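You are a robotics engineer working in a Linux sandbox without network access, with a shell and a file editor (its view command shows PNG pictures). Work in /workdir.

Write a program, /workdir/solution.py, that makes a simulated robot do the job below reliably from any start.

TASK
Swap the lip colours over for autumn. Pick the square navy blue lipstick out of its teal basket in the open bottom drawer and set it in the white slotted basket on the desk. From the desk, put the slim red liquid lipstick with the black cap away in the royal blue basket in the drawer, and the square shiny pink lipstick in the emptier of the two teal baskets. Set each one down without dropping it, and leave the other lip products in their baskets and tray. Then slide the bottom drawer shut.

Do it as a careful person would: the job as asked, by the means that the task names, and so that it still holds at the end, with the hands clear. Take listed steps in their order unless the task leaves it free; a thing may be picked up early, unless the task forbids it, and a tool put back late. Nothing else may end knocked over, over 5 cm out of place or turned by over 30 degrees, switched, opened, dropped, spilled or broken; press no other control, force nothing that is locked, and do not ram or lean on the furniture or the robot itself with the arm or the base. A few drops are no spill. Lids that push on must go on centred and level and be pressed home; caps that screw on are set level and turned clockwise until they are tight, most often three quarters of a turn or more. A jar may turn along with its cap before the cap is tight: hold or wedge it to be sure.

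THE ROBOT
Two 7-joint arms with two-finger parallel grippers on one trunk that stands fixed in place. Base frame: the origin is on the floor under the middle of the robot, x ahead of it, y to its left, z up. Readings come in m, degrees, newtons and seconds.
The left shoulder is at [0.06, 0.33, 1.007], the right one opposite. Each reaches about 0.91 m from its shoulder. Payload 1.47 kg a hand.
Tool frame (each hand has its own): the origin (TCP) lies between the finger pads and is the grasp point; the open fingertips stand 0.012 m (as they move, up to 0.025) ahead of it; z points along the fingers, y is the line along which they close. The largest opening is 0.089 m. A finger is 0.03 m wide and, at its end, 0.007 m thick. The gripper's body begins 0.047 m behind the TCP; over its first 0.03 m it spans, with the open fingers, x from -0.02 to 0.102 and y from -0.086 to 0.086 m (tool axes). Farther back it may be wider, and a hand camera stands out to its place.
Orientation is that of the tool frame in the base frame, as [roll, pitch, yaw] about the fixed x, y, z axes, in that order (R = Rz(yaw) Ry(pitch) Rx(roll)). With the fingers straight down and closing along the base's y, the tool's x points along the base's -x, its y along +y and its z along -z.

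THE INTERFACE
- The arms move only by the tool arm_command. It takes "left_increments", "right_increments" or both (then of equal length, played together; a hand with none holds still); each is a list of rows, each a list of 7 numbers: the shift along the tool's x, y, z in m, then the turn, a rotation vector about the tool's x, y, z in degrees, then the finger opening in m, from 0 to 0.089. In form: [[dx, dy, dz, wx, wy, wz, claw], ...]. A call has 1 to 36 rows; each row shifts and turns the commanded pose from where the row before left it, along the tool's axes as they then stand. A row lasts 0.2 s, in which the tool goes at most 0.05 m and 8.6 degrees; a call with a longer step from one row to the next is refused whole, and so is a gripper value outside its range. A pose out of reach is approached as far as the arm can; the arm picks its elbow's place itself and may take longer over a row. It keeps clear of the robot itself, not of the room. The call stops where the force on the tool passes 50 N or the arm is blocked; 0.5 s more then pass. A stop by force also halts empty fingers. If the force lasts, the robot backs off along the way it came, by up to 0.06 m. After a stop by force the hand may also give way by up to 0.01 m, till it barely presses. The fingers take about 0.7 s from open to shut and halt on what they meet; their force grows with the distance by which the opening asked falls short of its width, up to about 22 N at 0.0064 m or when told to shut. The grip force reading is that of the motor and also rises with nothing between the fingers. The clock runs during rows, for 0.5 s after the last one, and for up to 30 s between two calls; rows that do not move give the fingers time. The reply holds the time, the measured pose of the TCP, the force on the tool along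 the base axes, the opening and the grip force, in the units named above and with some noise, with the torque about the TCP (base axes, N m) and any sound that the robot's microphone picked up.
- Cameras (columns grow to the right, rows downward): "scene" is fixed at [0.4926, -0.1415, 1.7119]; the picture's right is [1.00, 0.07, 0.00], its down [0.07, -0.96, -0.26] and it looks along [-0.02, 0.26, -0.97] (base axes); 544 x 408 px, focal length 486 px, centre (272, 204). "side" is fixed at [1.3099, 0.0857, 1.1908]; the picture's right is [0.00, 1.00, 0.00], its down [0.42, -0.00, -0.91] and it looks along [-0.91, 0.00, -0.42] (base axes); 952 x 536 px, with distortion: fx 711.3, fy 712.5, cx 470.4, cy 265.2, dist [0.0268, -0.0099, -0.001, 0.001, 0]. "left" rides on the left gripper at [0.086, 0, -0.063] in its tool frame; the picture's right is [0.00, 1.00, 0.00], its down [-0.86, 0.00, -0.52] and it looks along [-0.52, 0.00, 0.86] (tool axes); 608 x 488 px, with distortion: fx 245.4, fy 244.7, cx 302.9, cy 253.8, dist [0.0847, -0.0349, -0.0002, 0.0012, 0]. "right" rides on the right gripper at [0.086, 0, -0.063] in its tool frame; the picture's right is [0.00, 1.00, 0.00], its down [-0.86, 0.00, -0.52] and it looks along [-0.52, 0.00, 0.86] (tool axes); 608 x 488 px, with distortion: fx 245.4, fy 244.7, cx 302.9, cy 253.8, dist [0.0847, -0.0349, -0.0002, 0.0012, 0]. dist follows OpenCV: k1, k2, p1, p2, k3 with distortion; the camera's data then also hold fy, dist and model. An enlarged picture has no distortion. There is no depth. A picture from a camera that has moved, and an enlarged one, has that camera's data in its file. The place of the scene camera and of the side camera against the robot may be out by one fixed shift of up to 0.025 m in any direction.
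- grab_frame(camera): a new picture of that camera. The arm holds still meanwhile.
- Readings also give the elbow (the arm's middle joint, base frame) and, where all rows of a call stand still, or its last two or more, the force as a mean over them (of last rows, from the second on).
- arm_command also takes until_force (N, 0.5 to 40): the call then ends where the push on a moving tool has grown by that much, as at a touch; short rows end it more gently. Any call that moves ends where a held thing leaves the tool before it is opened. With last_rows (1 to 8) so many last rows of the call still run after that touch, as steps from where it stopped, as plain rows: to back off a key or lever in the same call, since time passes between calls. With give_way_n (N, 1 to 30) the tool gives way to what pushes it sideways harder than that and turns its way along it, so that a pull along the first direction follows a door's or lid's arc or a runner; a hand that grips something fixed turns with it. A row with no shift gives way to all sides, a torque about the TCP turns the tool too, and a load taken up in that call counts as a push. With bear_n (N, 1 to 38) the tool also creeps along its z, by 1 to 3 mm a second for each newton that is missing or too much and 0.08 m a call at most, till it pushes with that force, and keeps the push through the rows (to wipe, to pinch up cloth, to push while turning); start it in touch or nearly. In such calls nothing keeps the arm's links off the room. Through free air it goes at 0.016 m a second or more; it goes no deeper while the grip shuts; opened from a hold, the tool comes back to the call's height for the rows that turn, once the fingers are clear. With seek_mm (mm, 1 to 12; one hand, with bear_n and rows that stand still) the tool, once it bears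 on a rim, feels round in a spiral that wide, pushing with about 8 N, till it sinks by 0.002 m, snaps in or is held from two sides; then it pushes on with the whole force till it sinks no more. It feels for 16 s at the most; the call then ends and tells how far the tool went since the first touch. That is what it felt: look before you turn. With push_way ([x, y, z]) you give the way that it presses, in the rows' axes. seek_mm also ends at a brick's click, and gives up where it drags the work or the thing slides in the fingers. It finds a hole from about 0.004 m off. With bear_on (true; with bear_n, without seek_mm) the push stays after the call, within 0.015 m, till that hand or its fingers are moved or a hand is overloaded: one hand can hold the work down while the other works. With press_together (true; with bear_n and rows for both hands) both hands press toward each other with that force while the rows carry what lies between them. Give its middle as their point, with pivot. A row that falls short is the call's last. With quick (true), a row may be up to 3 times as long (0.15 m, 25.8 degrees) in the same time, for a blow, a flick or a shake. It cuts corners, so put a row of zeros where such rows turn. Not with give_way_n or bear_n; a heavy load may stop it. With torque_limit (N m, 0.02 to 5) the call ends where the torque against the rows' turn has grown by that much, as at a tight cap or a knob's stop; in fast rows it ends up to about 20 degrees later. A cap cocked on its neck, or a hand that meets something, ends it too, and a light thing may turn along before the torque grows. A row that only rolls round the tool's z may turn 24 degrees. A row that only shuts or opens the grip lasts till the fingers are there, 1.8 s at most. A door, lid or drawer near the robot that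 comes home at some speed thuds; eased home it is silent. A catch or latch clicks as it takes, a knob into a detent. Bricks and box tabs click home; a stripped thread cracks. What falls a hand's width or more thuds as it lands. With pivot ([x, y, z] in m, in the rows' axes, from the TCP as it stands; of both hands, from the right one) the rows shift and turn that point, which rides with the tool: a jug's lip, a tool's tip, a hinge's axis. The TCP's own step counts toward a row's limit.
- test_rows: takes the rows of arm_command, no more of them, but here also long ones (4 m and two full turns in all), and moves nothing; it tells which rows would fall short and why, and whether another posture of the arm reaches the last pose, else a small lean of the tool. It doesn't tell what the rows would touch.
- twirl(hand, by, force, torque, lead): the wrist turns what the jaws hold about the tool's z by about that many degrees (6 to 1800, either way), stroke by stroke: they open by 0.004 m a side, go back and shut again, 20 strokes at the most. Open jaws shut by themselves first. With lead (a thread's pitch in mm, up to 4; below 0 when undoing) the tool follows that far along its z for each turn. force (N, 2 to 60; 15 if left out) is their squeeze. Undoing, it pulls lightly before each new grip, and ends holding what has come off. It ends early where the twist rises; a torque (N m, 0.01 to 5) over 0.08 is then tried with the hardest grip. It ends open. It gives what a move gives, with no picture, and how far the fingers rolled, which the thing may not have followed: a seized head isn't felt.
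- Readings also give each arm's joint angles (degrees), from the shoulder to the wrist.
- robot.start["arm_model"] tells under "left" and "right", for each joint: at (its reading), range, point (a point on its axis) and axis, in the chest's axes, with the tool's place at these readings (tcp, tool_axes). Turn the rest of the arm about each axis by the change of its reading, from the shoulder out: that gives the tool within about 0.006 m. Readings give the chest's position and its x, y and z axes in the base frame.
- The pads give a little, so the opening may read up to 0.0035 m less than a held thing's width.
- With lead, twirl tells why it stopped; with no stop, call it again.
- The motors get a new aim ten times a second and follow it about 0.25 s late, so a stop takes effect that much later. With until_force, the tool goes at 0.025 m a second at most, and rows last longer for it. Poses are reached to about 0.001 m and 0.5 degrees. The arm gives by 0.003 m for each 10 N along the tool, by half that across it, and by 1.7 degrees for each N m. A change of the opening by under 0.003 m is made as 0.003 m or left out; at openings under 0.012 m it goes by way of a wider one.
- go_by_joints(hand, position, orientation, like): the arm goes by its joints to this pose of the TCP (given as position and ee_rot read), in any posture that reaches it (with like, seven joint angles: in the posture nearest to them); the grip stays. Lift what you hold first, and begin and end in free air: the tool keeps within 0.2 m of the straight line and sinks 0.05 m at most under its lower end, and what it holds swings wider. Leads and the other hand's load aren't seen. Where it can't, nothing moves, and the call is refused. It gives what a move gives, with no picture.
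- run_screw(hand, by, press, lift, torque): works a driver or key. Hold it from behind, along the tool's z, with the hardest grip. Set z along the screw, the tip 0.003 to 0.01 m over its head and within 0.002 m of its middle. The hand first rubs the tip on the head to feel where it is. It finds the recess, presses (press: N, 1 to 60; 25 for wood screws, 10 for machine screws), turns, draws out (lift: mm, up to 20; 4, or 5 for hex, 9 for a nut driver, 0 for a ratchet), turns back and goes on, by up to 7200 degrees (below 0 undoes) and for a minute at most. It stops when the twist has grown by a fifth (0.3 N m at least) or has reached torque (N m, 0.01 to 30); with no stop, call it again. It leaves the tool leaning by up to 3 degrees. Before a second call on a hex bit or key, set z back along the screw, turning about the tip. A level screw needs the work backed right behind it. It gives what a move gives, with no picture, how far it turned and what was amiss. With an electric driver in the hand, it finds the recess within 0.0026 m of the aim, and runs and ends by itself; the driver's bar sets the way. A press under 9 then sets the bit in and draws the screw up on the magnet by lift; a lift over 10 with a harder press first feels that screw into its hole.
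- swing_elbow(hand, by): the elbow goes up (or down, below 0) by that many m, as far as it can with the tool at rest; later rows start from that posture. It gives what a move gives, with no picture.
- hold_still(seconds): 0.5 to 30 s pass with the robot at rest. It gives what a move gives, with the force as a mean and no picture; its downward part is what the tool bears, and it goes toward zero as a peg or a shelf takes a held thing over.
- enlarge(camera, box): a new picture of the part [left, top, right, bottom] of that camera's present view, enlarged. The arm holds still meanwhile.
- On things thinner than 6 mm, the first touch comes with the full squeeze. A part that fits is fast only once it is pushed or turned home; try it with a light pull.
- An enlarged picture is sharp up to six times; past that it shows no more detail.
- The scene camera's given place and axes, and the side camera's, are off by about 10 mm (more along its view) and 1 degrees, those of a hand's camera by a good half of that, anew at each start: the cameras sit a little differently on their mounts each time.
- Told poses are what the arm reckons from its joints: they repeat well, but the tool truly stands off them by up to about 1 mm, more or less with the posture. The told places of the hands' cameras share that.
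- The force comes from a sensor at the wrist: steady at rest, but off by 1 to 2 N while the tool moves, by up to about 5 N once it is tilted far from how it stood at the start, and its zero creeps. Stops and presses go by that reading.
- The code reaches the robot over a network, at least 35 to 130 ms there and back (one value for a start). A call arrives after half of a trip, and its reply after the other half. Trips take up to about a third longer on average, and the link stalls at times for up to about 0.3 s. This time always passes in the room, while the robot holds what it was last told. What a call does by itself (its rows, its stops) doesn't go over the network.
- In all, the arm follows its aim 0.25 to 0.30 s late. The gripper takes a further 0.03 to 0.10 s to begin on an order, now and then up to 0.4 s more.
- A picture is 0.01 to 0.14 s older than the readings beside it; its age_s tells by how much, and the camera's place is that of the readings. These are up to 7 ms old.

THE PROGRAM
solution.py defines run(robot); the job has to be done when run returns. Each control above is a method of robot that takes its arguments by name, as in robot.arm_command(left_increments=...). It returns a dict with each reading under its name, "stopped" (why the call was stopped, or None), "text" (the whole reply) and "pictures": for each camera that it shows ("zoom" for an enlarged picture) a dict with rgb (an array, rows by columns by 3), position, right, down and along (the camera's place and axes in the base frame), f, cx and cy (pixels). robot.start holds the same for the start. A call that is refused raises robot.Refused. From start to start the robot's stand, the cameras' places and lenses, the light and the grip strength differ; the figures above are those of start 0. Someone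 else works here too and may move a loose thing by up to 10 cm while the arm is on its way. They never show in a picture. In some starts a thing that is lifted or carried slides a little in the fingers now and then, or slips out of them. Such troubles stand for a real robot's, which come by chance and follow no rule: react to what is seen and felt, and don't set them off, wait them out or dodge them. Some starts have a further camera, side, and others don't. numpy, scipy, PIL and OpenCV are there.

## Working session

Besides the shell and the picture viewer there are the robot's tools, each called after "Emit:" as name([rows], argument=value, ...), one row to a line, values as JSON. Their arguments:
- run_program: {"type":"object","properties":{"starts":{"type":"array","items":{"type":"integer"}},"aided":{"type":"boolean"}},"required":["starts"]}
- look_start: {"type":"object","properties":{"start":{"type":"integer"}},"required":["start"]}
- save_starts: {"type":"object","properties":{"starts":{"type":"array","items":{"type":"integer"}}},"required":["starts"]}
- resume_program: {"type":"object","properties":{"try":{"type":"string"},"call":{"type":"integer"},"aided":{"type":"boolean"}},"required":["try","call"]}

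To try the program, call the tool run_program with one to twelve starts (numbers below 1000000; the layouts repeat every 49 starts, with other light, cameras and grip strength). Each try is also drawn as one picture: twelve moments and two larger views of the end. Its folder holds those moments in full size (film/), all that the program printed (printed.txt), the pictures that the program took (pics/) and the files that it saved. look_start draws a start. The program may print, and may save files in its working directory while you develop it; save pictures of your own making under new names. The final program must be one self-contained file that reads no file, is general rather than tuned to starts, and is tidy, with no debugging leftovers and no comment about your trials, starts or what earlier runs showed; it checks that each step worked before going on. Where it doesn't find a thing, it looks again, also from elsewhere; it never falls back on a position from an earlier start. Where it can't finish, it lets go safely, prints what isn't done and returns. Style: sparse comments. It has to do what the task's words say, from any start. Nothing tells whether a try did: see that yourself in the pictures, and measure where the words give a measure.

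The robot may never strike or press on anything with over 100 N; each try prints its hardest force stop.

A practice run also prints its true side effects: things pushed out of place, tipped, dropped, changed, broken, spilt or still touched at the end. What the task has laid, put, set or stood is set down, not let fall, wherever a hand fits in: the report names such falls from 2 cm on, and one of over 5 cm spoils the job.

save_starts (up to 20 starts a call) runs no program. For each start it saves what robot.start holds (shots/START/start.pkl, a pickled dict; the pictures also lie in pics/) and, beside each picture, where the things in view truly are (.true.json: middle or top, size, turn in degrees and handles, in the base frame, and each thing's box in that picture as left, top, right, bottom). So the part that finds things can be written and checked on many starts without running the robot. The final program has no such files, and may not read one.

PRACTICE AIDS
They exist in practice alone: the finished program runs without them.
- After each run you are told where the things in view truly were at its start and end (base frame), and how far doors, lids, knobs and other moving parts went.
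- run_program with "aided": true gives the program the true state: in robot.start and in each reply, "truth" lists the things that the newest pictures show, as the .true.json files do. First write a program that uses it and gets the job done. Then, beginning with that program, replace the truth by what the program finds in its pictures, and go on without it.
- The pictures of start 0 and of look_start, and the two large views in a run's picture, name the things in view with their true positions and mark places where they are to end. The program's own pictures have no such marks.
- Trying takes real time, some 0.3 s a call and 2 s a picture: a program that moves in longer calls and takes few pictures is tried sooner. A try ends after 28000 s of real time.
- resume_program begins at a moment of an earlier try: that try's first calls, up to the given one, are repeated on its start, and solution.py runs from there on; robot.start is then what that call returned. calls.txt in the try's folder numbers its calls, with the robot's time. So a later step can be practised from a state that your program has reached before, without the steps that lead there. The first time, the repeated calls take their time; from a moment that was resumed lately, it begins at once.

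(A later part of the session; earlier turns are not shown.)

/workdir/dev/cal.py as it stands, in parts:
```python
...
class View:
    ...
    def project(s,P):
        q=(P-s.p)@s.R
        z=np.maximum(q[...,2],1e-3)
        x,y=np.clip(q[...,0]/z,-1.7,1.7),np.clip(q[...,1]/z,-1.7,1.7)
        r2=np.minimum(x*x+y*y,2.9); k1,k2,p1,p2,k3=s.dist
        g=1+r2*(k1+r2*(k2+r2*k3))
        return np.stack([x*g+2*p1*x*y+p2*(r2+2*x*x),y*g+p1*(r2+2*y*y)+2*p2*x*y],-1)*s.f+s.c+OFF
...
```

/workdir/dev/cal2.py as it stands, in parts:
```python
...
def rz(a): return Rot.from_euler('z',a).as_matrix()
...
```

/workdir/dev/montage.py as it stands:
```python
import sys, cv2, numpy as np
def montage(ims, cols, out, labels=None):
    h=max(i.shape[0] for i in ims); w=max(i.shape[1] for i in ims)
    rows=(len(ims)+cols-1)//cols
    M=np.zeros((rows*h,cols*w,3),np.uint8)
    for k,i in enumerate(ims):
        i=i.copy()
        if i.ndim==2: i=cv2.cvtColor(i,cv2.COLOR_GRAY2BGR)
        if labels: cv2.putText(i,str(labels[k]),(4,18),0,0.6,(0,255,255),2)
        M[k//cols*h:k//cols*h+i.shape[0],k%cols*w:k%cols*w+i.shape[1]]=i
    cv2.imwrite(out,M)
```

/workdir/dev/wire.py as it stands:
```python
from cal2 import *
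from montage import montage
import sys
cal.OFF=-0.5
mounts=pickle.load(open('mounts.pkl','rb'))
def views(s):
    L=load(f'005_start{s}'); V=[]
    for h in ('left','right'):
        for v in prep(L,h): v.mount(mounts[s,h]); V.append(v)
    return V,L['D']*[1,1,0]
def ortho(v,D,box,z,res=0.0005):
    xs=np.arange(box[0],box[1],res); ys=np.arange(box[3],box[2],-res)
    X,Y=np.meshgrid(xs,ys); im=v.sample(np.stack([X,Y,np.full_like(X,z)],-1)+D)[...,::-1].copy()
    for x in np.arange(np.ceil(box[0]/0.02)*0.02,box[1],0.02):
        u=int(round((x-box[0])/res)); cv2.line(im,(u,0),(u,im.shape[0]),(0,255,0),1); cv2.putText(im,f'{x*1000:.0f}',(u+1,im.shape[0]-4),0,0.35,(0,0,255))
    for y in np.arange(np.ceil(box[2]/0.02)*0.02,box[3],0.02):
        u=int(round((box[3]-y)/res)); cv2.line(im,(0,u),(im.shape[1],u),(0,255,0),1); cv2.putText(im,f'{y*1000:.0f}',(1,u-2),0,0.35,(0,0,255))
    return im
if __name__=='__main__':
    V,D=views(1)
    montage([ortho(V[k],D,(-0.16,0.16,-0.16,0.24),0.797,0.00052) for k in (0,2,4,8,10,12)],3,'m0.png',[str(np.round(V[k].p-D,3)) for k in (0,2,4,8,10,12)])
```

View /workdir/dev/m0.png

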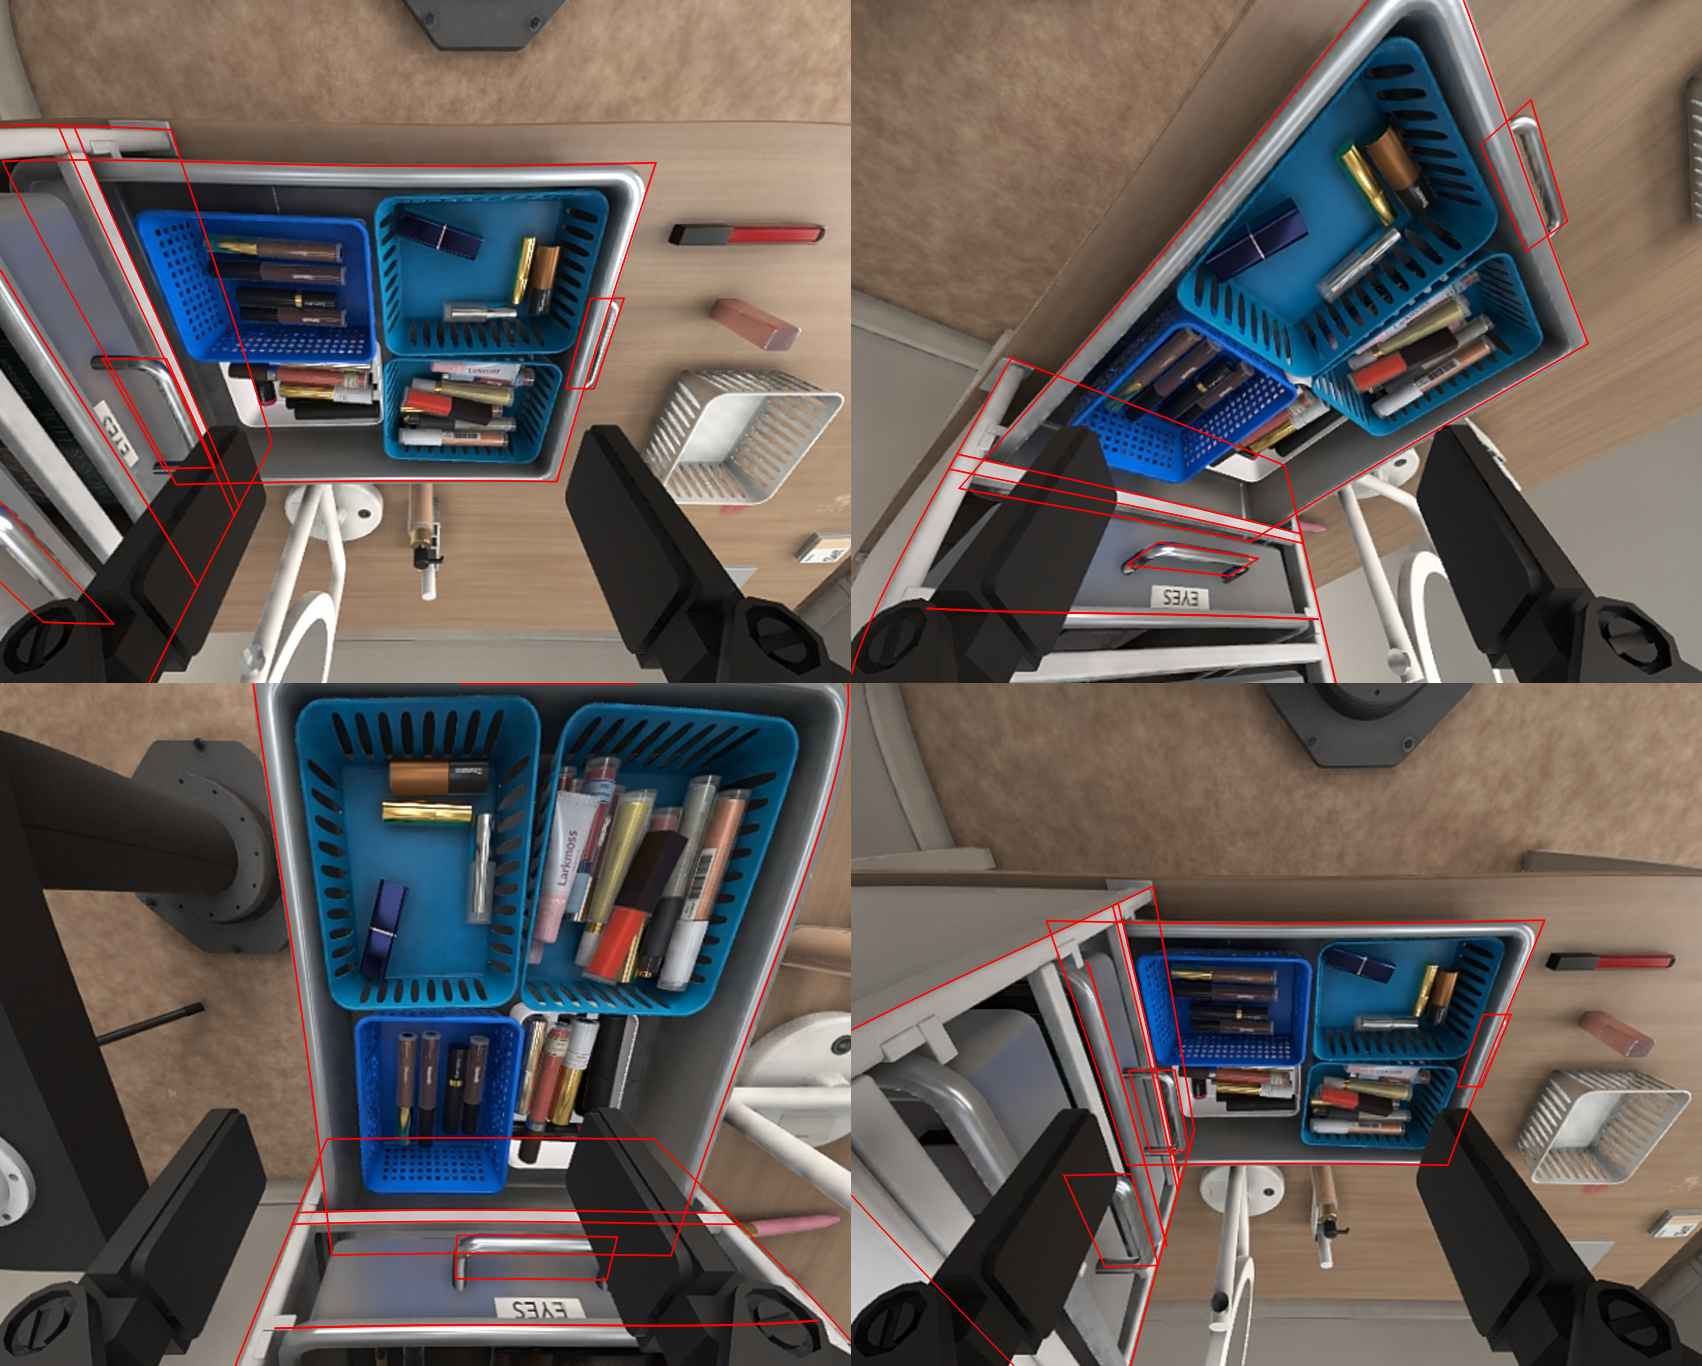

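```bash
cd /workdir/dev; cat > col.py <<'E'
from wire import *
def feats(rgb):
    f=cv2.GaussianBlur(rgb.astype(np.float32),(0,0),0.8)+4
    l=np.log(f); return np.dstack([l[...,0]-l[...,1],l[...,2]-l[...,1],l.mean(-1)])
def boxpts(c,h,yaw=0,n=400):
    rng=np.random.default_rng(0); return (rng.uniform(-1,1,(n,3))*h)@rz(np.radians(yaw)).T+c
S={'desk':boxpts([-0.07,0.46,0.72],[0.07,0.04,0]),'desk2':boxpts([0.05,0.26,0.72],[0.07,0.02,0]),'pink':boxpts([-0.02,0.343,0.745],[0.006,0.006,0.02]),'pinktop':boxpts([-0.02,0.343,0.785],[0.007,0.007,0]),
'white':boxpts([0.12,0.383,0.775],[0.07,0.05,0]),'teal':boxpts([-0.06,0.085,0.73],[0.012,0.025,0]),'navy':boxpts([-0.096,0.069,0.74],[0.007,0.03,0.007],-17),'blue':boxpts([-0.057,-0.128,0.76],[0.04,0.001,0.015]),
'red':boxpts([-0.09,0.345,0.7275],[0.003,0.03,0.002]),'cap':boxpts([-0.09,0.288,0.7275],[0.005,0.017,0.005]),'lacq':boxpts([0.055,0.06,0.765],[0.005,0.012,0.002])}
import collections
R=collections.defaultdict(list)
np.set_printoptions(precision=2,suppress=True,linewidth=190)
for s in (0,1,2,3,11,7):
    V,D=views(s)
    for hv in (V[:8],V[8:]):
        loc=collections.defaultdict(list)
        for v in hv:
            F=feats(v.rgb)
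            for k,P in S.items():
                uv=v.project(P+D); ok=(uv[:,0]>3)&(uv[:,0]<604)&(uv[:,1]>3)&(uv[:,1]<290)
                if ok.mean()>0.9 and (k not in('teal','navy','lacq') or np.hypot(*(v.p-P[0]-D)[:2])<0.12): loc[k].append(F[uv[ok,1].round().astype(int),uv[ok,0].round().astype(int)])
        ref=np.median(np.vstack(loc['desk']+loc['desk2']),0)
        print(s,ref,'per view L',np.array([np.median(a[:,2]) for a in loc['desk2']]))
        for k in loc: R[k].append(np.vstack(loc[k])-ref*[1,1,0])
for k,a in R.items():
    a=np.vstack(a); a=np.c_[a,a[:,0]+a[:,1]]
    print(f'{k:8s}',*[np.percentile(a[:,i],[2,15,50,85,98]) for i in range(4)])
E
python3 col.py
```

```text
0 [ 0.16 -0.19  5.03] per view L [4.91 4.89 4.92 4.89]
0 [ 0.17 -0.23  5.08] per view L [5.04 5.03]
1 [ 0.18 -0.17  4.97] per view L [4.84 4.86 4.87 4.88]
1 [ 0.17 -0.19  4.95] per view L [4.83 4.95]
2 [ 0.16 -0.12  5.1 ] per view L [4.97 5.02 5.02 4.94]
2 [ 0.23 -0.2   4.88] per view L [4.8  4.83]
3 [ 0.2  -0.23  4.94] per view L [4.7  4.76 4.65 4.83]
3 [ 0.23 -0.24  4.87] per view L [4.87 4.64]
11 [ 0.19 -0.15  5.14] per view L [4.96 5.11 5.01 5.04]
11 [ 0.15 -0.17  5.05] per view L [5.05 5.01]
7 [ 0.12 -0.2   4.99] per view L [4.92 4.99 4.84 4.92]
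7 [ 0.17 -0.24  5.08] per view L [5.01 5.09]
desk2    [-0.01 -0.    0.01  0.03  0.04] [-0.05 -0.03 -0.01  0.    0.02] [4.61 4.79 4.92 5.04 5.12] [-0.03 -0.02 -0.    0.01  0.02]
pink     [-0.1   0.08  0.2   0.24  0.62] [-0.    0.01  0.04  0.16  0.23] [4.35 4.59 4.78 4.95 5.46] [0.1  0.2  0.24 0.27 0.69]
pinktop  [-0.19 -0.14  0.03  0.06  0.08] [0.12 0.16 0.19 0.21 0.23] [4.58 4.74 4.96 5.5  5.56] [-0.04  0.07  0.22  0.24  0.25]
teal     [-1.83 -1.56 -1.31 -1.07 -0.88] [0.45 0.48 0.52 0.56 0.59] [3.84 4.09 4.34 4.58 4.75] [-1.29 -1.04 -0.78 -0.56 -0.41]
navy     [-1.19 -0.35 -0.29 -0.24 -0.04] [0.37 0.68 0.75 0.81 0.91] [2.7  3.13 3.59 4.31 4.82] [-0.42  0.37  0.45  0.52  0.64]
blue     [-2.67 -2.37 -2.04 -1.7  -1.26] [0.78 0.87 0.92 0.99 1.07] [3.25 3.61 3.9  4.15 4.51] [-1.76 -1.43 -1.12 -0.77 -0.37]
red      [0.2  0.53 0.88 1.14 1.36] [0.11 0.16 0.2  0.24 0.27] [4.08 4.28 4.51 4.81 5.18] [0.38 0.7  1.08 1.36 1.63]
cap      [-0.21 -0.19 -0.17 -0.15 -0.03] [0.03 0.13 0.15 0.17 0.2 ] [3.39 3.92 4.14 4.39 4.59] [-0.06 -0.04 -0.02  0.    0.03]
lacq     [-0.09 -0.    0.86  1.    1.05] [-0.2  -0.07 -0.    0.13  0.17] [4.12 4.2  4.41 4.68 5.03] [-0.12  0.08  0.86  0.97  1.02]
desk     [-0.1  -0.04 -0.02 -0.    0.01] [-0.01  0.01  0.03  0.07  0.12] [4.98 5.05 5.17 5.29 5.41] [-0.01  0.    0.02  0.03  0.05]
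white    [-0.19 -0.16 -0.14 -0.04  0.01] [-0.01  0.05  0.13  0.16  0.2 ] [4.68 4.89 5.15 5.45 5.55] [-0.04 -0.02 -0.    0.01  0.04]
```

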